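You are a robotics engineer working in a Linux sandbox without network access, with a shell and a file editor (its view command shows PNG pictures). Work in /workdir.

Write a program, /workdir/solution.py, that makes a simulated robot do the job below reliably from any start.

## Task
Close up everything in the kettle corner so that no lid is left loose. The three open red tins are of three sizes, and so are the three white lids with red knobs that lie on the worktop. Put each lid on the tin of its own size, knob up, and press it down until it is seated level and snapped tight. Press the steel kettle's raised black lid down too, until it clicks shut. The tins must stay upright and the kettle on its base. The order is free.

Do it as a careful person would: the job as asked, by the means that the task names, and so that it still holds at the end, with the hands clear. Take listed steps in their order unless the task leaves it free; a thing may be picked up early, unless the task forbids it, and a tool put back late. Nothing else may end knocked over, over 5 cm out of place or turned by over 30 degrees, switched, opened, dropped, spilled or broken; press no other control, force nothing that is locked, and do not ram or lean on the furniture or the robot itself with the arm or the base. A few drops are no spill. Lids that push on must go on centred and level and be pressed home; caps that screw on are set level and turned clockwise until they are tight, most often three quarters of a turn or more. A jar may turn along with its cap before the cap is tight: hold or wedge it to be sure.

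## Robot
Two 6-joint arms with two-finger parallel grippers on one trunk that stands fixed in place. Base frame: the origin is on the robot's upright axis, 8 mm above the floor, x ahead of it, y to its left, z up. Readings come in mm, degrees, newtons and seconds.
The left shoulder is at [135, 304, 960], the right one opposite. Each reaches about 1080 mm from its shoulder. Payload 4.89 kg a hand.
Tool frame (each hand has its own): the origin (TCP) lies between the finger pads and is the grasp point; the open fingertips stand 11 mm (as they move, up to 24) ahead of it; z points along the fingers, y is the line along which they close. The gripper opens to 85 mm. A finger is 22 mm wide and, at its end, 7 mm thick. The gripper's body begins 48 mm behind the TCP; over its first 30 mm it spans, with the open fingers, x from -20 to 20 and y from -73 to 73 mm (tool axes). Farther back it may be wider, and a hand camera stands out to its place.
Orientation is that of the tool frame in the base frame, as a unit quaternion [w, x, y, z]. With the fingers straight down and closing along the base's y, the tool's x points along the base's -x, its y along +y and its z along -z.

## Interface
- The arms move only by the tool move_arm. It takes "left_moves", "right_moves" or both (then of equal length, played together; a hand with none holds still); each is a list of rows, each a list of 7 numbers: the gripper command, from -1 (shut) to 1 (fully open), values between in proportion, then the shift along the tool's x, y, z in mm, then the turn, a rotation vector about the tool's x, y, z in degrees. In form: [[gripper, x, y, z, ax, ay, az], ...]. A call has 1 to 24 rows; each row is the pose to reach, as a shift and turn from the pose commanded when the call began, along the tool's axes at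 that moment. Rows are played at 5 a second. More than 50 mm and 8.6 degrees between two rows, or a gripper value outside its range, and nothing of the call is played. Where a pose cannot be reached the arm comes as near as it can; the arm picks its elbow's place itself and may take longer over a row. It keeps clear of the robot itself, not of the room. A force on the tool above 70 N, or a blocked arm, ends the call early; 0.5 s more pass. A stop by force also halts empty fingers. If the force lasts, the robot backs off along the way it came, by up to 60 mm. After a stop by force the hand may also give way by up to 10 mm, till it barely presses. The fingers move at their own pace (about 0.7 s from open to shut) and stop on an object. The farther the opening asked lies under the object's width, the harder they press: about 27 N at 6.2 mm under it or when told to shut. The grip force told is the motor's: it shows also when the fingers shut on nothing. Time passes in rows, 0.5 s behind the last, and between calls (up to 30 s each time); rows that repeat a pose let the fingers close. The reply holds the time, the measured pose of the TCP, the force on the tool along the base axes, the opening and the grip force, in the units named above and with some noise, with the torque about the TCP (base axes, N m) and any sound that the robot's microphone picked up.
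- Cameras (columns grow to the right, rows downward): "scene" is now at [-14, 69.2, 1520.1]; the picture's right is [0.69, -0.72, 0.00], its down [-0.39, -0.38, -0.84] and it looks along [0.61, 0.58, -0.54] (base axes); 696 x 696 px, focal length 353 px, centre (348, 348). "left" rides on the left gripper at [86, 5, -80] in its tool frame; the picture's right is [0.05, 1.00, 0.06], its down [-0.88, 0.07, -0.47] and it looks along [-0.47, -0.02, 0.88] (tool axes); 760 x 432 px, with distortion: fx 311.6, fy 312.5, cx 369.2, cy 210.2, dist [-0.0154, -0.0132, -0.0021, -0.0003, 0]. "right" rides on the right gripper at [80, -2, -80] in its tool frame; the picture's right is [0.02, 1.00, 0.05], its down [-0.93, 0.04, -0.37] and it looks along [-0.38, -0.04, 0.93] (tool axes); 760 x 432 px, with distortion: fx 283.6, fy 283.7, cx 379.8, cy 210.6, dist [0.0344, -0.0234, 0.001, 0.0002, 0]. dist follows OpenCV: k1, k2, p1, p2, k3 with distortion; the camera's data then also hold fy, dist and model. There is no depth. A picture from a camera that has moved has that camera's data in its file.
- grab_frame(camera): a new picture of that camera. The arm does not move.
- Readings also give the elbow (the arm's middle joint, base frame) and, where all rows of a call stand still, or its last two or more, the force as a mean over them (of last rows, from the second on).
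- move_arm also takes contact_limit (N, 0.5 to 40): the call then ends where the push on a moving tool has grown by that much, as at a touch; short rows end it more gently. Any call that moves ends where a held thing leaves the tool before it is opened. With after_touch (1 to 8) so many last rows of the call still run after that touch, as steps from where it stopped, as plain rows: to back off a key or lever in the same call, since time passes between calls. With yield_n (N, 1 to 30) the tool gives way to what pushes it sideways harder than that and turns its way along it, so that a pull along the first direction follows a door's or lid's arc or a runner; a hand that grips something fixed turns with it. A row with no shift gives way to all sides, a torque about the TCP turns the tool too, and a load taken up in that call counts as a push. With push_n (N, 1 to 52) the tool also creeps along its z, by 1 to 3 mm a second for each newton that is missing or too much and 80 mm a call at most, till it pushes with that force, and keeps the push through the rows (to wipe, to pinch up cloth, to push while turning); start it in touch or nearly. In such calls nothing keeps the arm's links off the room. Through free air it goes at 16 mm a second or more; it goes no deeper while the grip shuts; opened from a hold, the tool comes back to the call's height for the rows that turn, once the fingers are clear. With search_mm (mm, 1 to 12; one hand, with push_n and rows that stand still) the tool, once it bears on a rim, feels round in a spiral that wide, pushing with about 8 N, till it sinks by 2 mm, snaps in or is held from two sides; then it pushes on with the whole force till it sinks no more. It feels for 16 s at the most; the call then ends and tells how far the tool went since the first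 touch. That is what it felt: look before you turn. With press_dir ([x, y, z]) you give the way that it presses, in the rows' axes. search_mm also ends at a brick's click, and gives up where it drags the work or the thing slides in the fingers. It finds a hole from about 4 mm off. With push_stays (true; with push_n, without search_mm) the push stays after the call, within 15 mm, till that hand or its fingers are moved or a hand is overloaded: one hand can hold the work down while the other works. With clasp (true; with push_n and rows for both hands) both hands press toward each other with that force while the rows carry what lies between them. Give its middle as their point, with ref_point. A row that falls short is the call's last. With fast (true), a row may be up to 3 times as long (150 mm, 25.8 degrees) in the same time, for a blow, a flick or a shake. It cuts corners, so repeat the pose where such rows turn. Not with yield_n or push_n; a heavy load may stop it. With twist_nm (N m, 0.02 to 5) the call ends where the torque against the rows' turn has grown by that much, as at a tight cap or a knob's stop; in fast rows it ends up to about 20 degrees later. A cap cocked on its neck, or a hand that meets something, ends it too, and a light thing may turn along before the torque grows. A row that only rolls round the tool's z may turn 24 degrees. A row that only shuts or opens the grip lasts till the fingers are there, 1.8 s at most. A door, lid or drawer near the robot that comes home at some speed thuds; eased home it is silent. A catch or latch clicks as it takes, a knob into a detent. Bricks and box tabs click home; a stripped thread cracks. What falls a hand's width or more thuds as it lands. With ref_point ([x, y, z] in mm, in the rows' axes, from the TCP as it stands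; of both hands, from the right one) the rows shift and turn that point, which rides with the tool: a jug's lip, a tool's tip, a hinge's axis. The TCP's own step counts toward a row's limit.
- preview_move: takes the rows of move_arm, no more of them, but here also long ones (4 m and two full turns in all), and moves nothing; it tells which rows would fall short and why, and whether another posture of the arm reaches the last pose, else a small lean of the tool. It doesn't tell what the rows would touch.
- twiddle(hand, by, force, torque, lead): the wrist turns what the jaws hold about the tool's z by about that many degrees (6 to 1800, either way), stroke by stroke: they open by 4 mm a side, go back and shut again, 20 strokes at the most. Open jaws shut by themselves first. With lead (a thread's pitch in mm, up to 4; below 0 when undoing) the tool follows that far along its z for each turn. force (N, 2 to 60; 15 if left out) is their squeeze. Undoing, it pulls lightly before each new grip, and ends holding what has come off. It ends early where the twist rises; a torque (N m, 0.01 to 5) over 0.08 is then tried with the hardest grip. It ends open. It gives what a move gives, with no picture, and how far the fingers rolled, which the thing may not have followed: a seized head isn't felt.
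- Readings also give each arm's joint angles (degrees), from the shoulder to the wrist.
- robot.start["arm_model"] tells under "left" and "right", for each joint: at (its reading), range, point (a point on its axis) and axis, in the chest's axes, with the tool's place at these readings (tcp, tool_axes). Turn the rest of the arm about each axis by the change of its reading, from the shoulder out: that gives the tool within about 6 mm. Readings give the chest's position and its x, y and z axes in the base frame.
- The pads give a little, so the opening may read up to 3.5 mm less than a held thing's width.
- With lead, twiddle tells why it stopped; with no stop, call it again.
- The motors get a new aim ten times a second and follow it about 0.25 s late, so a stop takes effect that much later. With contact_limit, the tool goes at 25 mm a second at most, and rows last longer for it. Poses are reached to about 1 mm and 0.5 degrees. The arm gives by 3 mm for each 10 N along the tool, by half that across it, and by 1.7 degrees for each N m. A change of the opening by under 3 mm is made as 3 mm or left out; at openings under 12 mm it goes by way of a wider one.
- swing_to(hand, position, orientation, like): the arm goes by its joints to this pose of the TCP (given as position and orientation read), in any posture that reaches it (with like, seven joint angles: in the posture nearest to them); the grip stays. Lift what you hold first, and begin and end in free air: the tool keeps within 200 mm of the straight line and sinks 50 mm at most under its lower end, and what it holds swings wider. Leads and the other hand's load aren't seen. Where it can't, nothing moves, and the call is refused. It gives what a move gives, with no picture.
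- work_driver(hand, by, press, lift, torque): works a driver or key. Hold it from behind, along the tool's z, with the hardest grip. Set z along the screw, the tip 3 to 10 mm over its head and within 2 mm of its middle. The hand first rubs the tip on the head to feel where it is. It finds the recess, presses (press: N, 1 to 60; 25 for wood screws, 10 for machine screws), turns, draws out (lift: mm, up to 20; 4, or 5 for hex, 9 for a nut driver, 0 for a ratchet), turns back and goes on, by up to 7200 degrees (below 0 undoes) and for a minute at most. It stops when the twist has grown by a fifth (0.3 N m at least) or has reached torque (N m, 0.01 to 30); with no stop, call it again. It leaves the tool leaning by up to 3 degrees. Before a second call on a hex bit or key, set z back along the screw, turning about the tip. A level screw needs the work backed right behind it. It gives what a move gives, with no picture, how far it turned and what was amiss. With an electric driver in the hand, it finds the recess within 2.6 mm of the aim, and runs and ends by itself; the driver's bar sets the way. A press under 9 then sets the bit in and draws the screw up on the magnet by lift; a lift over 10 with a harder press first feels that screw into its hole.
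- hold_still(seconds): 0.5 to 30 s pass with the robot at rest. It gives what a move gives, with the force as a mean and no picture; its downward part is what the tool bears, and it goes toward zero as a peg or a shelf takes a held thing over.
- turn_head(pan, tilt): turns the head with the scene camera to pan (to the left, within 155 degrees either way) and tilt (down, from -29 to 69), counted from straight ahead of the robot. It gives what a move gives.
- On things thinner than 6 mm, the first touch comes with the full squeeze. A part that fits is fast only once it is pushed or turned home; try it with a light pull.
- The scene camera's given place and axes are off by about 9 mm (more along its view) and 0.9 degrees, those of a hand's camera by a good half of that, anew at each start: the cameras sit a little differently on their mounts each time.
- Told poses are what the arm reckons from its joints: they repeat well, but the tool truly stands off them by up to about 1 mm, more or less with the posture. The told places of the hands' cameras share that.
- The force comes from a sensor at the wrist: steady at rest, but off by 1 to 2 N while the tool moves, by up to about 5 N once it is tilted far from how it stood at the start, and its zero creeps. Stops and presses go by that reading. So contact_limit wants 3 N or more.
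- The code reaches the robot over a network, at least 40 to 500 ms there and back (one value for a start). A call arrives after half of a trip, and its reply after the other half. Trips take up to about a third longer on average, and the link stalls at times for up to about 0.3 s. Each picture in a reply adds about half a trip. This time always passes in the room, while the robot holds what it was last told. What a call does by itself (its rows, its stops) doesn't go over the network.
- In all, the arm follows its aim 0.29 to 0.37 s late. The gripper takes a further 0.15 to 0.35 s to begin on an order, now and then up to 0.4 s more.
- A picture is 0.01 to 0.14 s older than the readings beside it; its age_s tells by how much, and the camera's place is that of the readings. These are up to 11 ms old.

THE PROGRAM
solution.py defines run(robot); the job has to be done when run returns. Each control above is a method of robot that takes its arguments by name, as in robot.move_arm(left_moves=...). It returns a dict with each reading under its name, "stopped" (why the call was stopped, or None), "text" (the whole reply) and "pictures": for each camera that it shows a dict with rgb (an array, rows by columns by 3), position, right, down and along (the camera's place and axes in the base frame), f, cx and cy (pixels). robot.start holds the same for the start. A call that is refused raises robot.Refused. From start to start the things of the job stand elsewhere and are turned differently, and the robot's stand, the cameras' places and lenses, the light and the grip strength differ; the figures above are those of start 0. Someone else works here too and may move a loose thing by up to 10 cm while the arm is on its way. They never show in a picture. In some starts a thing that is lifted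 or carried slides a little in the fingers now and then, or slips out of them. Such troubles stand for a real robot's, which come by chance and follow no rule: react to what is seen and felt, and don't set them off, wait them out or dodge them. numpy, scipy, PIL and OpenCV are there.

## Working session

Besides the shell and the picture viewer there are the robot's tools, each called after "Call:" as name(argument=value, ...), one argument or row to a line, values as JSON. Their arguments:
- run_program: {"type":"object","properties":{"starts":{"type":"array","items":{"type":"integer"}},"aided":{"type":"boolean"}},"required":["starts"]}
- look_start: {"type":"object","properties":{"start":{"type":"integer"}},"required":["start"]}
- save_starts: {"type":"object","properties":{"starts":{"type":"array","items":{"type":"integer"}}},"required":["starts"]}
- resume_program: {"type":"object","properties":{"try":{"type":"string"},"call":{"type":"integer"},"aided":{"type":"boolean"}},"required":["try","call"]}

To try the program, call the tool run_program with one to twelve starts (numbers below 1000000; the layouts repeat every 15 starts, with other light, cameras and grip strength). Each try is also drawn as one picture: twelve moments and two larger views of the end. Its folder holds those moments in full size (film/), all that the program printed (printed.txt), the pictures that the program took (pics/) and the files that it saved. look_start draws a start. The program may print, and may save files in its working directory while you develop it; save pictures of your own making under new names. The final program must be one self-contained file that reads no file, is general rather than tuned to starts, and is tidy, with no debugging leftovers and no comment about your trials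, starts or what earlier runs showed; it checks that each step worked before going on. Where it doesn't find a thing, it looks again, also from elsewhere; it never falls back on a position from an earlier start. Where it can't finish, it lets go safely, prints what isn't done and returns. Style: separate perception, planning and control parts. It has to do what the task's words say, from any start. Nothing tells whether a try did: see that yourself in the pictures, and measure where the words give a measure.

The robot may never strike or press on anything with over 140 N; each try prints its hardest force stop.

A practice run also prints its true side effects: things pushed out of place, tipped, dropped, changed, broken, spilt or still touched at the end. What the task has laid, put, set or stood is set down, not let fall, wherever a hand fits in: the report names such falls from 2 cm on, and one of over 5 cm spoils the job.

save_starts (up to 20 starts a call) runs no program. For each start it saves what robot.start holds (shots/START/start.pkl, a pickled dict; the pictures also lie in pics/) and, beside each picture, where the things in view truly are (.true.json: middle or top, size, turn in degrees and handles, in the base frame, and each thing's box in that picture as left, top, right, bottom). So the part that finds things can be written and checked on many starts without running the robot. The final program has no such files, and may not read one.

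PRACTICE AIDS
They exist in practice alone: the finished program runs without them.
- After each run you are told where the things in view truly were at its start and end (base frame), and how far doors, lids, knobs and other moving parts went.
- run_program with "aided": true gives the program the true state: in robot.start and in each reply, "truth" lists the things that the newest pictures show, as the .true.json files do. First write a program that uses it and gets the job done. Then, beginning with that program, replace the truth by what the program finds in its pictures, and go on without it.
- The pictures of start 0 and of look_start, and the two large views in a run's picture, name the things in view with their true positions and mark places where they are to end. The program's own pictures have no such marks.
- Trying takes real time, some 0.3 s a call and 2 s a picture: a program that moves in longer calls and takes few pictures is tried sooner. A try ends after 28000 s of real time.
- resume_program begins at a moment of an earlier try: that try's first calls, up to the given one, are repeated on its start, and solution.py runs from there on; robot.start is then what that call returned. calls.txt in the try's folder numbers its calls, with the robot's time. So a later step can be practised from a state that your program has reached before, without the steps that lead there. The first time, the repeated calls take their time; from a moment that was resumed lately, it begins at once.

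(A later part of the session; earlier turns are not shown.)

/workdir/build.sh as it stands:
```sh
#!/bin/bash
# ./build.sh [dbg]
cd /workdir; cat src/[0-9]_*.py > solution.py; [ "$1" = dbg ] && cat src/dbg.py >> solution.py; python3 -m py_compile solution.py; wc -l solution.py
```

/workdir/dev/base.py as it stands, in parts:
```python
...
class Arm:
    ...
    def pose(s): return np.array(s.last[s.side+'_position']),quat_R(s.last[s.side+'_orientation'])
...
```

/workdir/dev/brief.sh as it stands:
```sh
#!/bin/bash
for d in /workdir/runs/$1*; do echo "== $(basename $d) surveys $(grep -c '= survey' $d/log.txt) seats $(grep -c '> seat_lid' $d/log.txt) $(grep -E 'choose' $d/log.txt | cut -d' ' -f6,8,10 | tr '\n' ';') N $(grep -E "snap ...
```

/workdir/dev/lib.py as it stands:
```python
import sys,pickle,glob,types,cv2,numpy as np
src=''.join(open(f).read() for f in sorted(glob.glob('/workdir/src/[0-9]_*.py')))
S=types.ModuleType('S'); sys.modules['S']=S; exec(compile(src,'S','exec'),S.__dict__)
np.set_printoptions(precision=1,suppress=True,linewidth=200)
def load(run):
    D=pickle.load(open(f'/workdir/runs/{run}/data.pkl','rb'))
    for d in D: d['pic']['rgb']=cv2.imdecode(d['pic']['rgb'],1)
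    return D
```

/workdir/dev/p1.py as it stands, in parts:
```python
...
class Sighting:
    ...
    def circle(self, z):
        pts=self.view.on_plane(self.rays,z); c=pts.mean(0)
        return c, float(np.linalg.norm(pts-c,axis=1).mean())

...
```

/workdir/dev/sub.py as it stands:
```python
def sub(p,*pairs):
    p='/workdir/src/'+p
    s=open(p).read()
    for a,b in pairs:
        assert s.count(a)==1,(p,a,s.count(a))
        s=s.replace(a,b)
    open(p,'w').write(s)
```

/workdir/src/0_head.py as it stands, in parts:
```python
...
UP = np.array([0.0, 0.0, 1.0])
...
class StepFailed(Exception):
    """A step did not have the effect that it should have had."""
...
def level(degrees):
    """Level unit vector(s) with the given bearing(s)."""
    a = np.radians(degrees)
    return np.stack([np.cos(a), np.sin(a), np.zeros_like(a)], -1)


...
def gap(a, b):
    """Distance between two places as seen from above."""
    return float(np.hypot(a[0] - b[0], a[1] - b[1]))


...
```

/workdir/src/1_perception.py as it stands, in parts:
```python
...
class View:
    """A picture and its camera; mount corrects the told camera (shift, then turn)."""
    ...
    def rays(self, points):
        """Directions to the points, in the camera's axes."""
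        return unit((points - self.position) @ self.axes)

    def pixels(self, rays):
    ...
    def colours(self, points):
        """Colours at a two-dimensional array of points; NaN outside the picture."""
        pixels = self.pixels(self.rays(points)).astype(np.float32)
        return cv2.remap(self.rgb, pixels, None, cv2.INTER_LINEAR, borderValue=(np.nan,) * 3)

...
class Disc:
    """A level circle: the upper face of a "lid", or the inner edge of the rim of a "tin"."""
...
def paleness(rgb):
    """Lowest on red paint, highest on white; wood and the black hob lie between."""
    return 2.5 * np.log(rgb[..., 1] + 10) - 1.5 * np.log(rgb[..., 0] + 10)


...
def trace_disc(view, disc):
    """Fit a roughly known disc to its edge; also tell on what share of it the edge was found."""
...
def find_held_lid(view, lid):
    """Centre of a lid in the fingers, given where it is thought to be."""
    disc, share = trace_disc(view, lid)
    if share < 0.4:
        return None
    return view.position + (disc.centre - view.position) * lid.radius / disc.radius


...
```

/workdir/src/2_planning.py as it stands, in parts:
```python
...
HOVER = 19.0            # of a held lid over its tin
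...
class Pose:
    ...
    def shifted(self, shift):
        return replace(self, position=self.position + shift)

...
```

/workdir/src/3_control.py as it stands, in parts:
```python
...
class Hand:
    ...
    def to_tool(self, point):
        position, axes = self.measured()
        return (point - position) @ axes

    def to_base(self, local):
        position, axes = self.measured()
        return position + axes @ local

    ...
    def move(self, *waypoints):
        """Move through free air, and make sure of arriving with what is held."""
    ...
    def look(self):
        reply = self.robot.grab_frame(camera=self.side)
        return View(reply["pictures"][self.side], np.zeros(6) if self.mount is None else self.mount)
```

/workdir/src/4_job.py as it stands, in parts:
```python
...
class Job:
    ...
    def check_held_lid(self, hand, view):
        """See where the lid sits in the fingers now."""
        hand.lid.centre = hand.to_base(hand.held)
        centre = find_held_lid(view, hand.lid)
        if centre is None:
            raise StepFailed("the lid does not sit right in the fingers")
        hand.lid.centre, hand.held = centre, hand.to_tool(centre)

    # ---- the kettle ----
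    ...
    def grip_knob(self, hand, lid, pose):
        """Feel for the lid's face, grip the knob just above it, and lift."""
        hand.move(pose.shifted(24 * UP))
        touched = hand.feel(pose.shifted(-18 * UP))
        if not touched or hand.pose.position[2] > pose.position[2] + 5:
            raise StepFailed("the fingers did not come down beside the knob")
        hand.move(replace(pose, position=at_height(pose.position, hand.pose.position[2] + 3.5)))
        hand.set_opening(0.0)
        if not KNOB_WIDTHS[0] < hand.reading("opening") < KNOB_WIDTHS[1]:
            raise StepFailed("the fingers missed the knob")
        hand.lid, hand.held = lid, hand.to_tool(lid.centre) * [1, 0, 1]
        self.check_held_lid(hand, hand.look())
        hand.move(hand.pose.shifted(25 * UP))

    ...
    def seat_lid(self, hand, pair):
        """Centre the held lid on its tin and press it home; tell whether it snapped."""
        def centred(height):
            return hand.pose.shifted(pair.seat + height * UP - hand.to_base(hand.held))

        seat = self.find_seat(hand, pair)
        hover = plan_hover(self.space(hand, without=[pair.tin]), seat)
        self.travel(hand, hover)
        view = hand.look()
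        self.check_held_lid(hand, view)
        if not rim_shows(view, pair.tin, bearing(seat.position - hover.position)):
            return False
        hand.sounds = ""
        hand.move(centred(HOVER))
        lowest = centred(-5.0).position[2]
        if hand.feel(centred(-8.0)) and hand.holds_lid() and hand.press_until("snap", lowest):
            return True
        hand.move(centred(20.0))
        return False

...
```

```bash
cd /workdir && cat > /tmp/v.py <<'E'
import sys,os; sys.path.insert(0,'/workdir/dev')
from lib import *
for run in sorted(os.listdir('runs')):
    if run[:3] in('009','010','011','014'):
        last=None
        for i,d in enumerate(load(run)):
            if d.get('held') is None: continue
            p,A=d['tool']; v=S.View(d['pic'],d['mount'])
            c=S.find_held_lid(v,S.Disc('lid',p+A@d['held'],d['radius']))
            if c is None: print(run,i,'none'); continue
            B=np.array([np.cross(S.UP,A[:,1]),A[:,1],S.UP])
            lid=min((t for k,t in d['truth'].items() if k.endswith('tin lid')),key=lambda t:S.gap(t['centre'],c))
            h,t=B@(c-p),B@(lid['centre']-p)
            if d['who']=='grip_knob': h0,t0,last=h,t,0
            if lid['tilt']!=last or np.abs(t-t0).max()>2.5: print(run,i,d['who'],'tilt',lid['tilt'],'true',t-t0,'meas',h-h0,'share',round(S.trace_disc(v,S.Disc('lid',p+A@d['held'],d['radius']))[1],2)); last=lid['tilt']
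E
python3 /tmp/v.py
```

```text
009_start11 15 find_seat tilt 3 true [-1.1 -0.5  0.5] meas [-0.7  1.1  0.4] share 0.69
009_start11 16 seat_lid tilt 2 true [-0.6  0.1  0.2] meas [-0.6  1.   0.6] share 0.81
009_start12 28 seat_lid tilt 5 true [0.  0.1 0.7] meas [0.6 2.4 0.3] share 0.81
009_start13 27 find_seat tilt 2 true [-0.5 -0.6 -0.1] meas [0.  0.8 0.3] share 0.78
009_start14 10 seat_lid tilt 1 true [-0.5  0.   0. ] meas [-0.  -0.   0.1] share 0.72
009_start4 15 find_seat tilt 4 true [-0.9  0.9 -0.2] meas [ 0.8 -1.1 -0.2] share 0.72
009_start4 16 seat_lid tilt 7 true [-1.  -0.4 -1.2] meas [ 2.1 -2.6 -2. ] share 0.53
009_start4 17 find_seat tilt 1 true [-1.8  0.8 -0.8] meas [-1.2  0.   0.4] share 0.74
009_start4 18 seat_lid tilt 0 true [-1.6  0.5 -0.1] meas [-1.2  0.1  0.6] share 0.76
009_start5 21 find_seat tilt 7 true [-0.8  0.6  0.3] meas [ 1.6  1.6 -2. ] share 0.59
009_start9 15 find_seat tilt 4 true [-0.8  0.2  0.4] meas [0.9 1.1 0.2] share 0.72
010_start101 15 find_seat tilt 2 true [-0.6  0.5 -0.4] meas [-0.2  0.9  0.4] share 0.68
010_start25 10 seat_lid tilt 4 true [-0.7 -0.2 -0. ] meas [ 1.4 -1.8 -0.7] share 0.72
011_start105 9 find_seat tilt 3 true [-0.1  0.3 -0.3] meas [ 0.6  1.3 -0.8] share 0.74
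011_start105 15 find_seat tilt 4 true [-0.3 -0.4 -0.5] meas [ 0.8  1.1 -1.5] share 0.78
011_start110 10 seat_lid tilt 5 true [-0.8  0.2 -0.1] meas [ 0.5  1.8 -0.8] share 0.74
011_start110 21 find_seat tilt 3 true [-1.3  0.2  0.2] meas [ 0.8  0.1 -0.2] share 0.69
011_start111 16 seat_lid tilt 2 true [-1.   0.9  0. ] meas [0.1 1.3 0.5] share 0.81
014_start0 10 seat_lid tilt 5 true [0.  0.9 0.2] meas [1.2 1.6 1.5] share 0.57
014_start0 24 find_seat tilt 2 true [-0.8 -0.6  0.1] meas [-0.6 -1.2 -0. ] share 0.67
014_start4 18 seat_lid tilt 3 true [ 0.4  0.2 -0.3] meas [ 0.9 -0.8  0.3] share 0.82
014_start4 19 find_seat tilt 10 true [ 0.4 -1.2 -0.9] meas [ 1.5 -3.8  1.3] share 0.54
014_start4 51 find_seat tilt 1 true [-1.   0.  -0.6] meas [-0.2  0.9 -0.1] share 0.69
014_start6 10 seat_lid tilt 4 true [-0.1 -0.2 -0.3] meas [ 1.1 -2.2 -0.5] share 0.8
014_start6 12 seat_lid tilt 8 true [-0.7 -0.3 -1. ] meas [ 1.7 -3.5 -2.7] share 0.52
014_start6 13 find_seat tilt 9 true [ 0.2 -0.2 -0.5] meas [ 1.4 -3.8 -2.3] share 0.58
014_start6 40 seat_lid tilt 3 true [-0.1  0.8  0.5] meas [0.4 1.4 0.4] share 0.81
014_start6 51 find_seat tilt 8 true [ 0.4  0.2 -0.8] meas [ 1.  -3.5 -1.3] share 0.78
014_start6 62 seat_lid tilt 8 true [-0.5 -0.2 -1.1] meas [ 1.3  3.  -1.9] share 0.72
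014_start6 63 find_seat tilt 1 true [-0.7 -0.5  0.3] meas [-0.9 -0.   1.2] share 0.72
```

```bash
cd /workdir && python3 - <<'E'
import sys; sys.path.insert(0,'/workdir/dev')
from sub import sub
sub('4_job.py',('''        """See where the lid sits in the fingers now."""
        hand.lid.centre = hand.to_base(hand.held)
        centre = find_held_lid(view, hand.lid)
        if centre is None:
            raise StepFailed("the lid does not sit right in the fingers")
        hand.lid.centre, hand.held = centre, hand.to_tool(centre)
''','''        """See that the lid has not slid far in the fingers; return its centre in the tool frame.

        That centre is exact only while the lid is level, as it is where it has just lain.
        """
        hand.lid.centre = hand.to_base(hand.held)
        centre = find_held_lid(view, hand.lid)
        if centre is None or gap(centre, hand.lid.centre) > 7:
            raise StepFailed("the lid does not sit right in the fingers")
        return hand.to_tool(centre)
'''),
('''        self.check_held_lid(hand, hand.look())
        hand.move(hand.pose.shifted(25 * UP))''','''        hand.held = self.check_held_lid(hand, hand.look())
        hand.move(hand.pose.shifted(25 * UP))'''),
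('''        hand.move(centred(20.0))
        return False''','''        hand.move(centred(HOVER))
        hand.held = self.check_held_lid(hand, hand.look())
        return False'''))
E
./build.sh dbg
```

```text
1450 solution.py
```

Call:
run_program(
  starts=[113,114,115,116,117,118,119,120,121,122,123,124],
  aided=true,
)

```text
start 113: the program ran to its end; ended at 227 s after 110 calls; force stops 0; side effects: none; picture: runs/017_start113/film.png
truly, at the start (base frame, mm): tea tin middle [807.0, -156.0, 968.0], turned -2.0 degrees; salt tin middle [684.0, 112.0, 961.0], turned 88.0 degrees; sugar tin middle [722.0, -300.0, 976.0], turned 88.0 degrees; kettle lid middle [985.0, -154.0, 1197.0], turned to 82.0 degrees (shut 0.0, open 82.0)
truly, at the end (base frame, mm): tea tin middle [807.0, -156.0, 968.0], turned -2.0 degrees; salt tin middle [684.0, 112.0, 961.0], turned 88.0 degrees; sugar tin middle [722.0, -300.0, 976.0], turned 88.0 degrees; kettle lid middle [1010.0, -195.0, 1141.0], turned to -0.0 degrees (shut 0.0, open 82.0)
truly, parts that move: kettle lid turns from 0 (shut) to 82 (open) degrees: 82 at the start, -0 to 82 on the way, -0 at the end; coffee maker lid turns from 0 (shut) to 95 (open) degrees: -0 at the start, -0 to -0 on the way, -0 at the end; kettle switch turns from 0 (shut) to 14 (open) degrees: 0 at the start, 0 to 0 on the way, 0 at the end; coffee maker switch turns from -18 (shut) to 18 (open) degrees: -18 at the start, -18 to -18 on the way, -18 at the end; top cutlery unit drawer slides from 0 (shut) to 475 (open) mm: 0 at the start, 0 to 0 on the way, 0 at the end; second cutlery unit drawer slides from 0 (shut) to 475 (open) mm: 0 at the start, 0 to 0 on the way, 0 at the end; front right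 hob knob turns from 0 (shut) to 180 (open) degrees: 0 at the start, 0 to 0 on the way, 0 at the end; back right hob knob turns from 0 (shut) to 180 (open) degrees: 0 at the start, 0 to 0 on the way, 0 at the end
Closed the kettle.
Closed the tin of about 100 mm.
Closed the tin of about 90 mm.
Closed the tin of about 80 mm.
Everything is closed.

start 114: the program ran to its end; ended at 251 s after 112 calls; force stops 0; side effects: none; picture: runs/017_start114/film.png
truly, at the start (base frame, mm): tea tin middle [804.0, 17.0, 964.0], turned 177.0 degrees; salt tin middle [813.0, 167.0, 956.0], turned 36.0 degrees; sugar tin middle [699.0, -394.0, 971.0], turned -159.0 degrees; kettle lid middle [982.0, -72.0, 1192.0], turned to 82.0 degrees (shut 0.0, open 82.0)
truly, at the end (base frame, mm): tea tin middle [804.0, 17.0, 964.0], turned 177.0 degrees; salt tin middle [813.0, 167.0, 956.0], turned 36.0 degrees; sugar tin middle [698.0, -394.0, 971.0], turned -159.0 degrees; kettle lid middle [1011.0, -111.0, 1136.0], turned to -0.0 degrees (shut 0.0, open 82.0)
truly, parts that move: kettle lid turns from 0 (shut) to 82 (open) degrees: 82 at the start, -0 to 82 on the way, -0 at the end; coffee maker lid turns from 0 (shut) to 95 (open) degrees: -0 at the start, -0 to -0 on the way, -0 at the end; kettle switch turns from 0 (shut) to 14 (open) degrees: 0 at the start, 0 to 0 on the way, 0 at the end; coffee maker switch turns from -18 (shut) to 18 (open) degrees: -18 at the start, -18 to -18 on the way, -18 at the end; top cutlery unit drawer slides from 0 (shut) to 475 (open) mm: 0 at the start, 0 to 0 on the way, 0 at the end; second cutlery unit drawer slides from 0 (shut) to 475 (open) mm: 0 at the start, 0 to 0 on the way, 0 at the end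; toaster cancel button slides from 0 (shut) to 2 (open) mm: -0 at the start, -0 to -0 on the way, -0 at the end; toaster browning dial turns from 0 (shut) to 250 (open) degrees: 100 at the start, 100 to 100 on the way, 100 at the end
Closed the kettle.
Closed the tin of about 100 mm.
Closed the tin of about 90 mm.
Closed the tin of about 80 mm.
Everything is closed.

start 115: the program ran to its end; ended at 372 s after 163 calls; force stops 0; side effects: none; picture: runs/017_start115/film.png
truly, at the start (base frame, mm): tea tin middle [808.0, -90.0, 958.0], turned 166.0 degrees; salt tin middle [901.0, 126.0, 950.0], turned -95.0 degrees; sugar tin middle [698.0, -419.0, 965.0], turned -76.0 degrees; kettle lid middle [987.0, -103.0, 1186.0], turned to 82.0 degrees (shut 0.0, open 82.0)
truly, at the end (base frame, mm): tea tin middle [807.0, -90.0, 958.0], turned 166.0 degrees; salt tin middle [879.0, 92.0, 950.0], turned -97.0 degrees; sugar tin middle [698.0, -419.0, 965.0], turned -76.0 degrees; kettle lid middle [1012.0, -145.0, 1130.0], turned to -0.0 degrees (shut 0.0, open 82.0)
truly, parts that move: kettle lid turns from 0 (shut) to 82 (open) degrees: 82 at the start, -0 to 82 on the way, -0 at the end; coffee maker lid turns from 0 (shut) to 95 (open) degrees: -0 at the start, -0 to -0 on the way, -0 at the end; kettle switch turns from 0 (shut) to 14 (open) degrees: 0 at the start, 0 to 0 on the way, 0 at the end; top cutlery unit drawer slides from 0 (shut) to 475 (open) mm: 0 at the start, 0 to 0 on the way, 0 at the end; coffee maker switch turns from -18 (shut) to 18 (open) degrees: -18 at the start, -18 to -18 on the way, -18 at the end; second cutlery unit drawer slides from 0 (shut) to 475 (open) mm: 0 at the start, 0 to 0 on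 the way, 0 at the end; toaster cancel button slides from 0 (shut) to 2 (open) mm: -0 at the start, -0 to -0 on the way, -0 at the end; toaster browning dial turns from 0 (shut) to 250 (open) degrees: 100 at the start, 100 to 100 on the way, 100 at the end
Closed the kettle.
Closed the tin of about 100 mm.
Closed the tin of about 90 mm.
While closing the tin of about 80 mm: the lid did not snap.
Closed the tin of about 80 mm.
Everything is closed.

start 116: the program ran to its end; ended at 198 s after 94 calls; force stops 0; side effects: none; picture: runs/017_start116/film.png
truly, at the start (base frame, mm): tea tin middle [311.0, 689.0, 967.0], turned 52.0 degrees; salt tin middle [437.0, 789.0, 960.0], turned 132.0 degrees; sugar tin middle [640.0, 341.0, 975.0], turned 5.0 degrees; kettle lid middle [682.0, 718.0, 1196.0], turned to 82.0 degrees (shut 0.0, open 82.0); tea tin lid middle [388.0, 580.0, 929.0], turned -108.0 degrees; sugar tin lid middle [500.0, 470.0, 929.0], turned -94.0 degrees
truly, at the end (base frame, mm): tea tin middle [311.0, 689.0, 967.0], turned 52.0 degrees; salt tin middle [438.0, 789.0, 960.0], turned 132.0 degrees; sugar tin middle [640.0, 341.0, 975.0], turned 5.0 degrees; kettle lid middle [730.0, 713.0, 1140.0], turned to -0.0 degrees (shut 0.0, open 82.0); sugar tin lid middle [640.0, 341.0, 1049.0], turned -94.0 degrees
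truly, parts that move: kettle lid turns from 0 (shut) to 82 (open) degrees: 82 at the start, -0 to 82 on the way, -0 at the end; kettle switch turns from 0 (shut) to 14 (open) degrees: 0 at the start, 0 to 0 on the way, 0 at the end; coffee maker lid turns from 0 (shut) to 95 (open) degrees: -0 at the start, -0 to -0 on the way, -0 at the end; coffee maker switch turns from -18 (shut) to 18 (open) degrees: -18 at the start, -18 to -18 on the way, -18 at the end; top cutlery unit drawer slides from 0 (shut) to 475 (open) mm: 0 at the start, 0 to 0 on the way, 0 at the end; second cutlery unit drawer slides from 0 (shut) to 475 (open) mm: 0 at the start, 0 to 0 on the way, 0 at the end; front right hob knob turns from 0 (shut) to 180 (open) degrees: 0 at the start, 0 to 0 on the way, 0 at the end; back right hob knob turns from 0 (shut) to 180 (open) degrees: 0 at the start, 0 to 0 on the way, 0 at the end
Closed the kettle.
Closed the tin of about 100 mm.
Closed the tin of about 90 mm.
Closed the tin of about 80 mm.
Everything is closed.

start 117: the program ran to its end; ended at 235 s after 111 calls; force stops 0; side effects: none; picture: runs/017_start117/film.png
truly, at the start (base frame, mm): tea tin middle [806.0, -38.0, 963.0], turned -167.0 degrees; salt tin middle [831.0, 138.0, 955.0], turned -53.0 degrees; sugar tin middle [709.0, -276.0, 970.0], turned -6.0 degrees; kettle lid middle [986.0, -47.0, 1191.0], turned to 82.0 degrees (shut 0.0, open 82.0)
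truly, at the end (base frame, mm): tea tin middle [805.0, -38.0, 963.0], turned -167.0 degrees; salt tin middle [831.0, 138.0, 955.0], turned -53.0 degrees; sugar tin middle [709.0, -276.0, 970.0], turned -7.0 degrees; kettle lid middle [1015.0, -86.0, 1135.0], turned to -0.0 degrees (shut 0.0, open 82.0)
truly, parts that move: kettle lid turns from 0 (shut) to 82 (open) degrees: 82 at the start, -0 to 82 on the way, -0 at the end; coffee maker lid turns from 0 (shut) to 95 (open) degrees: -0 at the start, -0 to -0 on the way, -0 at the end; kettle switch turns from 0 (shut) to 14 (open) degrees: 0 at the start, 0 to 0 on the way, 0 at the end; top cutlery unit drawer slides from 0 (shut) to 475 (open) mm: 0 at the start, 0 to 0 on the way, 0 at the end; coffee maker switch turns from -18 (shut) to 18 (open) degrees: -18 at the start, -18 to -18 on the way, -18 at the end; second cutlery unit drawer slides from 0 (shut) to 475 (open) mm: 0 at the start, 0 to 0 on the way, 0 at the end; toaster cancel button slides from 0 (shut) to 2 (open) mm: -0 at the start, -0 to -0 on the way, -0 at the end; front right hob knob turns from 0 (shut) to 180 (open) degrees: 0 at the start, 0 to 0 on the way, 0 at the end
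Closed the kettle.
Closed the tin of about 100 mm.
Closed the tin of about 90 mm.
Closed the tin of about 80 mm.
Everything is closed.

start 118: the program ran to its end; ended at 218 s after 110 calls; force stops 0; side effects: none; picture: runs/017_start118/film.png
truly, at the start (base frame, mm): tea tin middle [815.0, -96.0, 968.0], turned 175.0 degrees; salt tin middle [827.0, 128.0, 960.0], turned -101.0 degrees; sugar tin middle [625.0, -410.0, 975.0], turned -11.0 degrees; kettle lid middle [984.0, -141.0, 1196.0], turned to 82.0 degrees (shut 0.0, open 82.0)
truly, at the end (base frame, mm): tea tin middle [813.0, -96.0, 968.0], turned 173.0 degrees; salt tin middle [827.0, 129.0, 960.0], turned -100.0 degrees; sugar tin middle [624.0, -410.0, 975.0], turned -11.0 degrees; kettle lid middle [1010.0, -182.0, 1140.0], turned to -0.0 degrees (shut 0.0, open 82.0); sugar tin lid middle [624.0, -410.0, 1049.0], turned -131.0 degrees
truly, parts that move: kettle lid turns from 0 (shut) to 82 (open) degrees: 82 at the start, -0 to 82 on the way, -0 at the end; coffee maker lid turns from 0 (shut) to 95 (open) degrees: -0 at the start, -0 to -0 on the way, -0 at the end; kettle switch turns from 0 (shut) to 14 (open) degrees: 0 at the start, 0 to 0 on the way, 0 at the end; coffee maker switch turns from -18 (shut) to 18 (open) degrees: -18 at the start, -18 to -18 on the way, -18 at the end; top cutlery unit drawer slides from 0 (shut) to 475 (open) mm: 0 at the start, 0 to 0 on the way, 0 at the end; second cutlery unit drawer slides from 0 (shut) to 475 (open) mm: 0 at the start, 0 to 0 on the way, 0 at the end; toaster cancel button slides from 0 (shut) to 2 (open) mm: -0 at the start, -0 to -0 on the way, -0 at the end; toaster browning dial turns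 from 0 (shut) to 250 (open) degrees: 100 at the start, 100 to 100 on the way, 100 at the end
Closed the kettle.
Closed the tin of about 100 mm.
Closed the tin of about 90 mm.
Closed the tin of about 80 mm.
Everything is closed.

start 119: the program ran to its end; ended at 225 s after 113 calls; force stops 0; side effects: none; picture: runs/017_start119/film.png
truly, at the start (base frame, mm): tea tin middle [817.0, -76.0, 965.0], turned 177.0 degrees; salt tin middle [667.0, 146.0, 957.0], turned 67.0 degrees; sugar tin middle [719.0, -335.0, 972.0], turned -88.0 degrees; kettle lid middle [988.0, -116.0, 1193.0], turned to 82.0 degrees (shut 0.0, open 82.0)
truly, at the end (base frame, mm): tea tin middle [817.0, -77.0, 965.0], turned 177.0 degrees; salt tin middle [666.0, 146.0, 957.0], turned 67.0 degrees; sugar tin middle [719.0, -334.0, 972.0], turned -88.0 degrees; kettle lid middle [1015.0, -156.0, 1137.0], turned to -0.0 degrees (shut 0.0, open 82.0)
truly, parts that move: kettle lid turns from 0 (shut) to 82 (open) degrees: 82 at the start, -0 to 82 on the way, -0 at the end; coffee maker lid turns from 0 (shut) to 95 (open) degrees: -0 at the start, -0 to -0 on the way, -0 at the end; front right hob knob turns from 0 (shut) to 180 (open) degrees: 0 at the start, 0 to 0 on the way, 0 at the end; kettle switch turns from 0 (shut) to 14 (open) degrees: 0 at the start, 0 to 0 on the way, 0 at the end; coffee maker switch turns from -18 (shut) to 18 (open) degrees: -18 at the start, -18 to -18 on the way, -18 at the end; top cutlery unit drawer slides from 0 (shut) to 475 (open) mm: 0 at the start, 0 to 0 on the way, 0 at the end; second cutlery unit drawer slides from 0 (shut) to 475 (open) mm: 0 at the start, 0 to 0 on the way, 0 at the end; back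 right hob knob turns from 0 (shut) to 180 (open) degrees: 0 at the start, 0 to 0 on the way, 0 at the end
Closed the kettle.
Closed the tin of about 100 mm.
Closed the tin of about 90 mm.
Closed the tin of about 80 mm.
Everything is closed.

start 120: the program ran to its end; ended at 195 s after 95 calls; force stops 0; side effects: none; picture: runs/017_start120/film.png
truly, at the start (base frame, mm): tea tin middle [538.0, 609.0, 954.0], turned -130.0 degrees; salt tin middle [347.0, 777.0, 947.0], turned 172.0 degrees; sugar tin middle [621.0, 402.0, 962.0], turned 73.0 degrees; kettle lid middle [671.0, 744.0, 1183.0], turned to 82.0 degrees (shut 0.0, open 82.0)
truly, at the end (base frame, mm): tea tin middle [538.0, 609.0, 954.0], turned -130.0 degrees; salt tin middle [348.0, 777.0, 947.0], turned 172.0 degrees; sugar tin middle [621.0, 402.0, 962.0], turned 73.0 degrees; kettle lid middle [719.0, 741.0, 1127.0], turned to -0.0 degrees (shut 0.0, open 82.0); sugar tin lid middle [621.0, 402.0, 1036.0], turned -95.0 degrees
truly, parts that move: kettle lid turns from 0 (shut) to 82 (open) degrees: 82 at the start, -0 to 82 on the way, -0 at the end; coffee maker lid turns from 0 (shut) to 95 (open) degrees: -0 at the start, -0 to -0 on the way, -0 at the end; kettle switch turns from 0 (shut) to 14 (open) degrees: 0 at the start, 0 to 0 on the way, 0 at the end; coffee maker switch turns from -18 (shut) to 18 (open) degrees: -18 at the start, -18 to -18 on the way, -18 at the end; top cutlery unit drawer slides from 0 (shut) to 475 (open) mm: 0 at the start, 0 to 0 on the way, 0 at the end; second cutlery unit drawer slides from 0 (shut) to 475 (open) mm: 0 at the start, 0 to 0 on the way, 0 at the end; toaster cancel button slides from 0 (shut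) to 2 (open) mm: -0 at the start, -0 to -0 on the way, -0 at the end; front right hob knob turns from 0 (shut) to 180 (open) degrees: 0 at the start, 0 to 0 on the way, 0 at the end
Closed the kettle.
Closed the tin of about 100 mm.
Closed the tin of about 90 mm.
Closed the tin of about 80 mm.
Everything is closed.

start 121: the program ran to its end; ended at 221 s after 109 calls; force stops 0; side effects: none; picture: runs/017_start121/film.png
truly, at the start (base frame, mm): tea tin middle [803.0, -117.0, 969.0], turned 173.0 degrees; salt tin middle [742.0, 127.0, 961.0], turned 86.0 degrees; sugar tin middle [707.0, -405.0, 976.0], turned -137.0 degrees; kettle lid middle [971.0, -167.0, 1197.0], turned to 82.0 degrees (shut 0.0, open 82.0)
truly, at the end (base frame, mm): tea tin middle [802.0, -117.0, 969.0], turned 174.0 degrees; salt tin middle [743.0, 128.0, 961.0], turned 86.0 degrees; sugar tin middle [707.0, -405.0, 976.0], turned -137.0 degrees; kettle lid middle [996.0, -208.0, 1141.0], turned to -0.0 degrees (shut 0.0, open 82.0)
truly, parts that move: kettle lid turns from 0 (shut) to 82 (open) degrees: 82 at the start, -0 to 82 on the way, -0 at the end; coffee maker lid turns from 0 (shut) to 95 (open) degrees: -0 at the start, -0 to -0 on the way, -0 at the end; kettle switch turns from 0 (shut) to 14 (open) degrees: 0 at the start, 0 to 0 on the way, 0 at the end; top cutlery unit drawer slides from 0 (shut) to 475 (open) mm: 0 at the start, 0 to 0 on the way, 0 at the end; coffee maker switch turns from -18 (shut) to 18 (open) degrees: -18 at the start, -18 to -18 on the way, -18 at the end; second cutlery unit drawer slides from 0 (shut) to 475 (open) mm: 0 at the start, 0 to 0 on the way, 0 at the end; toaster cancel button slides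 from 0 (shut) to 2 (open) mm: -0 at the start, -0 to -0 on the way, -0 at the end; toaster browning dial turns from 0 (shut) to 250 (open) degrees: 100 at the start, 100 to 100 on the way, 100 at the end
Closed the kettle.
Closed the tin of about 100 mm.
Closed the tin of about 90 mm.
Closed the tin of about 80 mm.
Everything is closed.

start 122: the program ran to its end; ended at 245 s after 109 calls; force stops 0; side effects: none; picture: runs/017_start122/film.png
truly, at the start (base frame, mm): tea tin middle [823.0, -69.0, 953.0], turned 175.0 degrees; salt tin middle [800.0, 173.0, 945.0], turned 87.0 degrees; sugar tin middle [657.0, -371.0, 960.0], turned -23.0 degrees; kettle lid middle [992.0, -112.0, 1181.0], turned to 82.0 degrees (shut 0.0, open 82.0)
truly, at the end (base frame, mm): tea tin middle [822.0, -69.0, 953.0], turned 175.0 degrees; salt tin middle [799.0, 173.0, 945.0], turned 87.0 degrees; sugar tin middle [657.0, -371.0, 960.0], turned -23.0 degrees; kettle lid middle [1019.0, -153.0, 1125.0], turned to -0.0 degrees (shut 0.0, open 82.0); sugar tin lid middle [657.0, -371.0, 1035.0], turned -132.0 degrees
truly, parts that move: kettle lid turns from 0 (shut) to 82 (open) degrees: 82 at the start, -0 to 82 on the way, -0 at the end; coffee maker lid turns from 0 (shut) to 95 (open) degrees: -0 at the start, -0 to -0 on the way, -0 at the end; kettle switch turns from 0 (shut) to 14 (open) degrees: 0 at the start, 0 to 0 on the way, 0 at the end; coffee maker switch turns from -18 (shut) to 18 (open) degrees: -18 at the start, -18 to -18 on the way, -18 at the end; top cutlery unit drawer slides from 0 (shut) to 475 (open) mm: 0 at the start, 0 to 0 on the way, 0 at the end; second cutlery unit drawer slides from 0 (shut) to 475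 (open) mm: 0 at the start, 0 to 0 on the way, 0 at the end; toaster browning dial turns from 0 (shut) to 250 (open) degrees: 100 at the start, 100 to 100 on the way, 100 at the end; front right hob knob turns from 0 (shut) to 180 (open) degrees: 0 at the start, 0 to 0 on the way, 0 at the end
Closed the kettle.
Closed the tin of about 100 mm.
Closed the tin of about 90 mm.
Closed the tin of about 80 mm.
Everything is closed.

start 123: the program ran to its end; ended at 192 s after 95 calls; force stops 0; side effects: none; picture: runs/017_start123/film.png
truly, at the start (base frame, mm): tea tin middle [607.0, 541.0, 959.0], turned -139.0 degrees; salt tin middle [411.0, 761.0, 951.0], turned -102.0 degrees; sugar tin middle [671.0, 396.0, 966.0], turned 131.0 degrees; kettle lid middle [636.0, 749.0, 1187.0], turned to 82.0 degrees (shut 0.0, open 82.0)
truly, at the end (base frame, mm): tea tin middle [608.0, 542.0, 959.0], turned -140.0 degrees; salt tin middle [411.0, 760.0, 951.0], turned -102.0 degrees; sugar tin middle [670.0, 396.0, 966.0], turned 131.0 degrees; kettle lid middle [685.0, 746.0, 1131.0], turned to -0.0 degrees (shut 0.0, open 82.0); sugar tin lid middle [670.0, 396.0, 1041.0], turned 179.0 degrees
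truly, parts that move: kettle lid turns from 0 (shut) to 82 (open) degrees: 82 at the start, -0 to 82 on the way, -0 at the end; coffee maker lid turns from 0 (shut) to 95 (open) degrees: -0 at the start, -0 to -0 on the way, -0 at the end; kettle switch turns from 0 (shut) to 14 (open) degrees: 0 at the start, 0 to 0 on the way, 0 at the end; coffee maker switch turns from -18 (shut) to 18 (open) degrees: -18 at the start, -18 to -18 on the way, -18 at the end; top cutlery unit drawer slides from 0 (shut) to 475 (open) mm: 0 at the start, 0 to 0 on the way, 0 at the end; second cutlery unit drawer slides from 0 (shut) to 475 (open) mm: 0 at the start, 0 to 0 on the way, 0 at the end; toaster browning dial turns from 0 (shut) to 250 (open) degrees: 100 at the start, 100 to 100 on the way, 100 at the end; toaster cancel button slides from 0 (shut) to 2 (open) mm: -0 at the start, -0 to -0 on the way, -0 at the end
Closed the kettle.
Closed the tin of about 100 mm.
Closed the tin of about 90 mm.
Closed the tin of about 80 mm.
Everything is closed.

start 124: the program ran to its end; ended at 235 s after 112 calls; force stops 0; side effects: none; picture: runs/017_start124/film.png
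truly, at the start (base frame, mm): tea tin middle [834.0, 166.0, 958.0], turned -174.0 degrees; salt tin middle [874.0, 361.0, 951.0], turned -36.0 degrees; sugar tin middle [764.0, -204.0, 966.0], turned -86.0 degrees; kettle lid middle [1008.0, 154.0, 1187.0], turned to 82.0 degrees (shut 0.0, open 82.0)
truly, at the end (base frame, mm): tea tin middle [833.0, 165.0, 958.0], turned -174.0 degrees; salt tin middle [874.0, 361.0, 951.0], turned -36.0 degrees; sugar tin middle [764.0, -204.0, 966.0], turned -86.0 degrees; kettle lid middle [1042.0, 118.0, 1131.0], turned to -0.0 degrees (shut 0.0, open 82.0)
truly, parts that move: kettle lid turns from 0 (shut) to 82 (open) degrees: 82 at the start, -0 to 82 on the way, -0 at the end; kettle switch turns from 0 (shut) to 14 (open) degrees: 0 at the start, 0 to 0 on the way, 0 at the end; coffee maker lid turns from 0 (shut) to 95 (open) degrees: -0 at the start, -0 to -0 on the way, -0 at the end; coffee maker switch turns from -18 (shut) to 18 (open) degrees: -18 at the start, -18 to -18 on the way, -18 at the end; top cutlery unit drawer slides from 0 (shut) to 475 (open) mm: 0 at the start, 0 to 0 on the way, 0 at the end; second cutlery unit drawer slides from 0 (shut) to 475 (open) mm: 0 at the start, 0 to 0 on the way, 0 at the end; toaster cancel button slides from 0 (shut) to 2 (open) mm: -0 at the start, -0 to -0 on the way, -0 at the end; toaster browning dial turns from 0 (shut) to 250 (open) degrees: 100 at the start, 100 to 100 on the way, 100 at the end
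Closed the kettle.
Closed the tin of about 100 mm.
Closed the tin of about 90 mm.
Closed the tin of about 80 mm.
Everything is closed.
```

```bash
cd /workdir && dev/brief.sh 017
```

```text
== 017_start113 surveys 2 seats 3 right 342 60;right 331 30;right 83 24;left 319 48; N 12 12 12 6  
== 017_start114 surveys 2 seats 3 right 347 60;right 325 24;right 346 30;left 323 36; N 18 18 18 18  
== 017_start115 surveys 3 seats 6 right 345 60;right 325 24;right 336 24;left 21 24;left 331 30;left -15 42; N 18 18 18 18  tilt2 tilt5 tilt5 tilt5 tilt5 tilt5 tilt5 
   TRUTH moved salt tin [899.0, 127.0, 951.0] [879.0, 92.0, 955.0] 1 None
   TRUTH moved salt tin [879.0, 92.0, 955.0] [879.0, 92.0, 951.0] 1 None
   TRUTH moved salt tin lid [750.0, -272.0, 925.0] [751.0, -273.0, 919.0] 0 None
== 017_start116 surveys 1 seats 3 left 63 40;left 76 24;left 136 24;left 192 24; N 12 18 18 25  
== 017_start117 surveys 2 seats 3 right 349 70;right 339 24;right 348 24;left 325 36; N 18 18 12 18  tilt3 tilt2 
== 017_start118 surveys 2 seats 3 right 343 60;right 323 24;right 334 24;left 319 36; N 18 18 12 12  tilt2 tilt2 tilt1 tilt4 tilt3 tilt3 
== 017_start119 surveys 2 seats 3 right 345 60;right 334 24;right 55 24;left 320 42; N 18 12 18 18  tilt2 tilt2 tilt6 tilt6 
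== 017_start120 surveys 1 seats 3 left 66 40;left 138 6;left 141 18;left 194 24; N 18 18 12 18  tilt1 
== 017_start121 surveys 2 seats 3 right 342 60;right 320 24;right 342 24;left 318 36; N 12 18 18  
== 017_start122 surveys 2 seats 3 right 345 60;right 325 24;right 345 24;left 321 36; N 12 12 12 18  
== 017_start123 surveys 1 seats 3 left 67 40;left 88 24;left 153 24;left 197 24; N 18 18 18 18  tilt3 
== 017_start124 surveys 2 seats 3 left 333 60;right 317 24;left 44 24;left 27 18; N 18 18 12 18  
```

```bash
cd /workdir; awk '/> make_room/{n++} n>=1' runs/017_start115/log.txt | cut -c1-190 | grep -v "n[0-9]*  \[.*op [0-9.-]* *$" | head -70; grep -h -B3 -A2 -E "snap|click" runs/017_start121/log.txt | cut -c1-120,200-420 | grep -B3 -A2 "contact_limit.*\(snap\|click\)"
```

```text
> make_room
> shift_tin
= choose #70 pic17 cpu0.5 left heading 21 lean 24
= survey #84 pic23 cpu3.3 left mount [-2.2  1.2 -0.7 -0.3 -0.   0.2] top 905.8 l41.4e[-0.7  1.   2.2] l46.6e[-0.6  0.7 -0.3] t37.1e[0.1 0.2 0.9]
= refresh #87 pic24 cpu0.1 l41.4e[-0.9  1.2  2.2] t37.1e[-0.3  0.3  0.9]
  #89 t204.5 l n12 {'contact_limit': 4.0} [883.0, 160.3, 996.9] F [0.4, 0.0, 0.5] op 48.2  
   TRUTH moved salt tin [899.0, 127.0, 951.0] [879.0, 92.0, 955.0] 1 None
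  #91 t210.8 l n16 {'contact_limit': 10.0} [862.9, 125.7, 1000.6] F [0.4, -0.1, -1.0] op 6.8  
   TRUTH moved salt tin [879.0, 92.0, 955.0] [879.0, 92.0, 951.0] 1 None
  #92 t212.2 l n2 {'contact_limit': 4.0} [863.2, 125.9, 996.9] F [0.7, -0.3, 1.1] op 6.8  
> let_go
= refresh #95 pic25 cpu0.1 l41.4e[-1.5  0.9  2.2] t37.1e[-0.5  0.5  0.9]
= choose #95 pic25 cpu0.3 left heading 331 lean 30
= refresh #98 pic26 cpu0.1 l41.4e[-0.6  1.4  2.2]
= refresh #100 pic27 cpu0.1 l41.4e[-0.5  1.4  2.2]
> grip_knob
  #102 t237.3 l n15 {'contact_limit': 4.0} [1010.3, 102.6, 935.8] F [0.1, -1.1, 2.0] op 47.9 STOP  row 13 (left hand): the force on the tool changed by as much as was asked; the commanded po
= check_held_lid #105 pic28 cpu0.0 held [-7.6 -0.  26.8] [-7.5 -0.  27.2] l41.4e[-0.5  1.3  2.2]
> seat_lid
> find_seat
= check_held_lid #108 pic29 cpu0.0 held [-7.5 -0.  27.2] [-7.7 -1.7 28.5] l41.4e[-0.7 -0.1  1.3]tilt5
= refresh #108 pic29 cpu0.0 l46.6e[-0.8  0.8 -0.3] t37.1e[-0.7  0.6  0.9]
= check_held_lid #110 pic30 cpu0.0 held [-7.5 -0.  27.2] [-7.6 -1.5 28.7] l41.4e[-0.5  0.4  1.7]tilt5
= rim [0.5 0.9 1. ] t37.1e[-0.7  0.6  0.9]
> seat_lid
> find_seat
= check_held_lid #112 pic31 cpu0.0 held [-7.5 -0.  27.2] [-7.7 -1.7 28.4] l41.4e[ 0.3 -0.1  2. ]tilt5
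= refresh #112 pic31 cpu0.0 l46.6e[-0.8  0.9 -0.3] t37.1e[-0.7  0.7  0.9]
= check_held_lid #114 pic32 cpu0.0 held [-7.5 -0.  27.2] [-7.6 -1.7 28.6] l41.4e[0.  0.6 2.4]tilt5
= rim [0.5 0.9 1. ] t37.1e[-0.7  0.7  0.9]
> seat_lid
> find_seat
= check_held_lid #116 pic33 cpu0.0 held [-7.5 -0.  27.2] [-7.5 -1.6 28.7] l41.4e[-0.9  0.2  2.3]tilt5
= refresh #116 pic33 cpu0.0 l46.6e[-0.9  0.8 -0.3] t37.1e[-0.9  0.5  0.9]
= check_held_lid #118 pic34 cpu0.0 held [-7.5 -0.  27.2] [-7.7 -1.6 28.3] l41.4e[-0.7  0.2  1.8]tilt5
= rim [0.5 0.9 1. ] t37.1e[-0.9  0.5  0.9]
> let_go
> put_down
  #121 t278.0 l n15 {'contact_limit': 4.0} [749.4, -264.6, 945.1] F [-0.9, -0.6, 1.0] op 23.0 STOP  row 12 (left hand): the force on the tool changed by as much as was asked; the commanded p
   TRUTH moved salt tin lid [750.0, -272.0, 925.0] [751.0, -273.0, 919.0] 0 None
= survey #138 pic40 cpu3.2 left mount [-1.6 -0.1 -1.4 -0.4 -0.1  0.2] top 905.8 l46.6e[-0.1  0.5 -0.7] l41.4e[0.1 1.1 0. ] t37.1e[0.4 0.6 1. ]
> pick_lid
= choose #138 pic40 cpu0.4 left heading -15 lean 42
= refresh #141 pic41 cpu0.1 l46.6e[ 0.2  0.6 -0.7] l41.4e[-0.3  0.8  0. ]
= refresh #143 pic42 cpu0.0 l41.4e[-0.2  0.4  0. ]
> grip_knob
  #145 t334.3 l n15 {'contact_limit': 4.0} [741.5, -269.8, 934.8] F [-0.2, -0.6, 2.3] op 48.2 STOP  row 12 (left hand): the force on the tool changed by as much as was asked; the commanded p
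= check_held_lid #148 pic43 cpu0.0 held [-11.6   0.   27.7] [-9.9  0.  25.8] l41.4e[-0.1 -0.4  0. ]
> seat_lid
> find_seat
= check_held_lid #151 pic44 cpu0.0 held [-9.9  0.  25.8] [-9.8  0.3 25.6] l41.4e[0.5 0.3 2.1]
= refresh #151 pic44 cpu0.0 t37.1e[-0.1  0.3  1. ]
= check_held_lid #153 pic45 cpu0.0 held [-9.9  0.  25.8] [-9.7  0.2 25.7] l41.4e[-0.   0.4  2.2]
= rim [1.1 1.7 1.8] t37.1e[-0.1  0.3  1. ]
  #155 t353.1 l n9 {'contact_limit': 4.0} [869.0, 90.9, 1029.8] F [0.0, -0.5, 1.6] op 23.8 STOP  row 8 (left hand): the force on the tool changed by as much as was asked; the commanded pose 
  #156 t355.3 l n6 {'push_n': 6.0} [868.9, 90.9, 1029.7] F [0.6, -0.4, 5.9] op 23.8  
  #157 t357.6 l n6 {'push_n': 12.0} [868.8, 90.8, 1029.5] F [1.3, -0.4, 12.0] op 23.8  
  #158 t359.8 l n6 {'push_n': 18.0} [869.0, 90.8, 1027.5] F [1.5, 0.2, 16.4] op 23.8  {'heard': 'snap'}
  #159 t362.0 l n6 {'push_n': 1.5} [869.2, 90.4, 1027.7] F [0.1, -0.4, 0.9] op 23.8  
> let_go
= refresh #162 pic46 cpu0.0 l41.4e[-0.2  0.3  0. ]
= check_held_lid #100 pic28 cpu0.0 held [-8.5  0.6 26.8] [-8.1  0.3 26.8] l41.5e[ 0.2 -1.3  1.7]
= rim [2.5 2.7 2.9] t37.1e[ 0.2 -0.8  0.5]
  #101 t202.4 l n3  [735.5, 132.0, 1056.6] F [3.1, -0.6, 1.2] op 23.5  
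  #102 t204.6 l n9 {'contact_limit': 4.0} [736.6, 132.5, 1040.0] F [3.3, -0.8, 0.3] op 23.5 STOP  row 8 (left hand): the'heard': 'snap', 'stopped in row 8 (left hand)': "the force on the tool changed by as much as was asked; the commanded pose now lies on the row's line, as far along as the tool got"}
  #103 t206.6 l n6 {'push_n': 6.0} [736.8, 132.9, 1039.7] F [3.9, 0.0, 6.1] op 23.5  
  #104 t208.5 l n6 {'push_n': 1.5} [736.3, 133.3, 1039.7] F [3.5, -1.0, 1.6] op 23.5  
```

```bash
cd /workdir && cat > /tmp/v.py <<'E'
import sys; sys.path.insert(0,'/workdir/dev')
from lib import *
D=load('017_start115'); ims=[]
for i in (30,45):
    d=D[i]; v=S.View(d['pic'],d['mount']); im=d['pic']['rgb'][...,::-1].copy()
    c,r,side=d['rim']; print(side,d['tool'][0],c)
    rgb=v.colours(c+S.level(side+np.array([-40.,0,40]))[:,None]*(r+np.c_[[-8,-3,1,2,4,6,9]])); print(rgb.round().astype(int).tolist()); print(S.paleness(rgb))
    for p in v.pixels(v.rays(c+r*S.level(side+np.arange(-65,66,10.)))): cv2.circle(im,tuple((p).astype(int)),1,(0,255,0),-1)
    ims.append(im)
cv2.imwrite('/tmp/v.png',np.vstack(ims))
E
python3 /tmp/v.py; grep -h "= rim" runs/017*/log.txt | cut -d' ' -f3-7 | cut -d't' -f1 | tr '\n' ' '
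```

```text
-41.81330689051263 [ 849.2  118.1 1046.6] [878.3  92.6 995.9]
[[[98, 38, 19], [126, 51, 29], [154, 72, 56], [117, 49, 28], [132, 77, 43], [138, 80, 45], [148, 88, 50]], [[74, 30, 15], [103, 45, 25], [144, 56, 38], [133, 50, 32], [150, 90, 52], [150, 88, 49], [150, 87, 48]], [[72, 24, 10], [88, 34, 18], [117, 45, 29], [134, 51, 33], [151, 83, 45], [151, 85, 43], [169, 101, 56]]]
[[2.7 2.9 3.4 2.9 3.7 3.8 3.9]
 [2.6 2.9 2.9 2.8 3.9 3.9 3.8]
 [2.2 2.6 2.8 2.8 3.7 3.8 4. ]]
8.217107849707856 [ 839.1   86.1 1045.5] [878.9  92.3 996. ]
[[[72, 26, 12], [93, 29, 16], [137, 49, 36], [168, 81, 65], [164, 95, 58], [163, 97, 54], [163, 97, 55]], [[72, 25, 11], [94, 32, 16], [111, 38, 23], [127, 48, 27], [189, 113, 67], [188, 113, 64], [187, 112, 62]], [[65, 17, 7], [76, 25, 12], [109, 46, 32], [146, 67, 45], [187, 110, 62], [184, 106, 56], [184, 106, 55]]]
[[2.3 2.2 2.7 3.5 3.9 4.  4. ]
 [2.2 2.4 2.5 2.8 4.1 4.1 4.1]
 [1.8 2.2 2.9 3.3 4.  4.  4. ]]
[1.7 1.9 2.1]  [2.  2.6 2.8]  [1.8 2.1 2.3]  [1.9 2.2 2.4]  [2.  2.3 2.5]  [1.8 2.1 2.4]  [2.1 2.3 2.5]  [2.  2.4 2.8]  [0.5 0.9 1. ]  [0.5 0.9 1. ]  [0.5 0.9 1. ]  [1.1 1.7 1.8]  [3.2 3.4 3.6]  [2.8 3.5 4.2]  [3.2 3.7 4.1]  [1.9 2.3 2.6]  [2.2 2.4 2.6]  [2.2 2.3 2.6]  [2.3 2.5 2.9]  [2.3 2.6 2.8]  [2.1 2.4 2.8]  [2.4 2.9 3. ]  [3.1 3.4 3.6]  [2.6 2.9 3.1]  [2.  2.8 3.1]  [2.4 2.8 3.2]  [1.8 2.8 3.1]  [2.3 2.5 2.9]  [2.6 3.1 3.4]  [2.5 2.7 2.9]  [2.4 2.6 2.8]  [2.3 2.7 2.9]  [2.3 2.6 2.8]  [2.8 3.1 3.2]  [3.  3.3 3.9]  [3.  3.5 4.1]  [2.  2.4 2.6]  [2.4 2.8 3. ]  [2.1 2.6 2.9]  
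```

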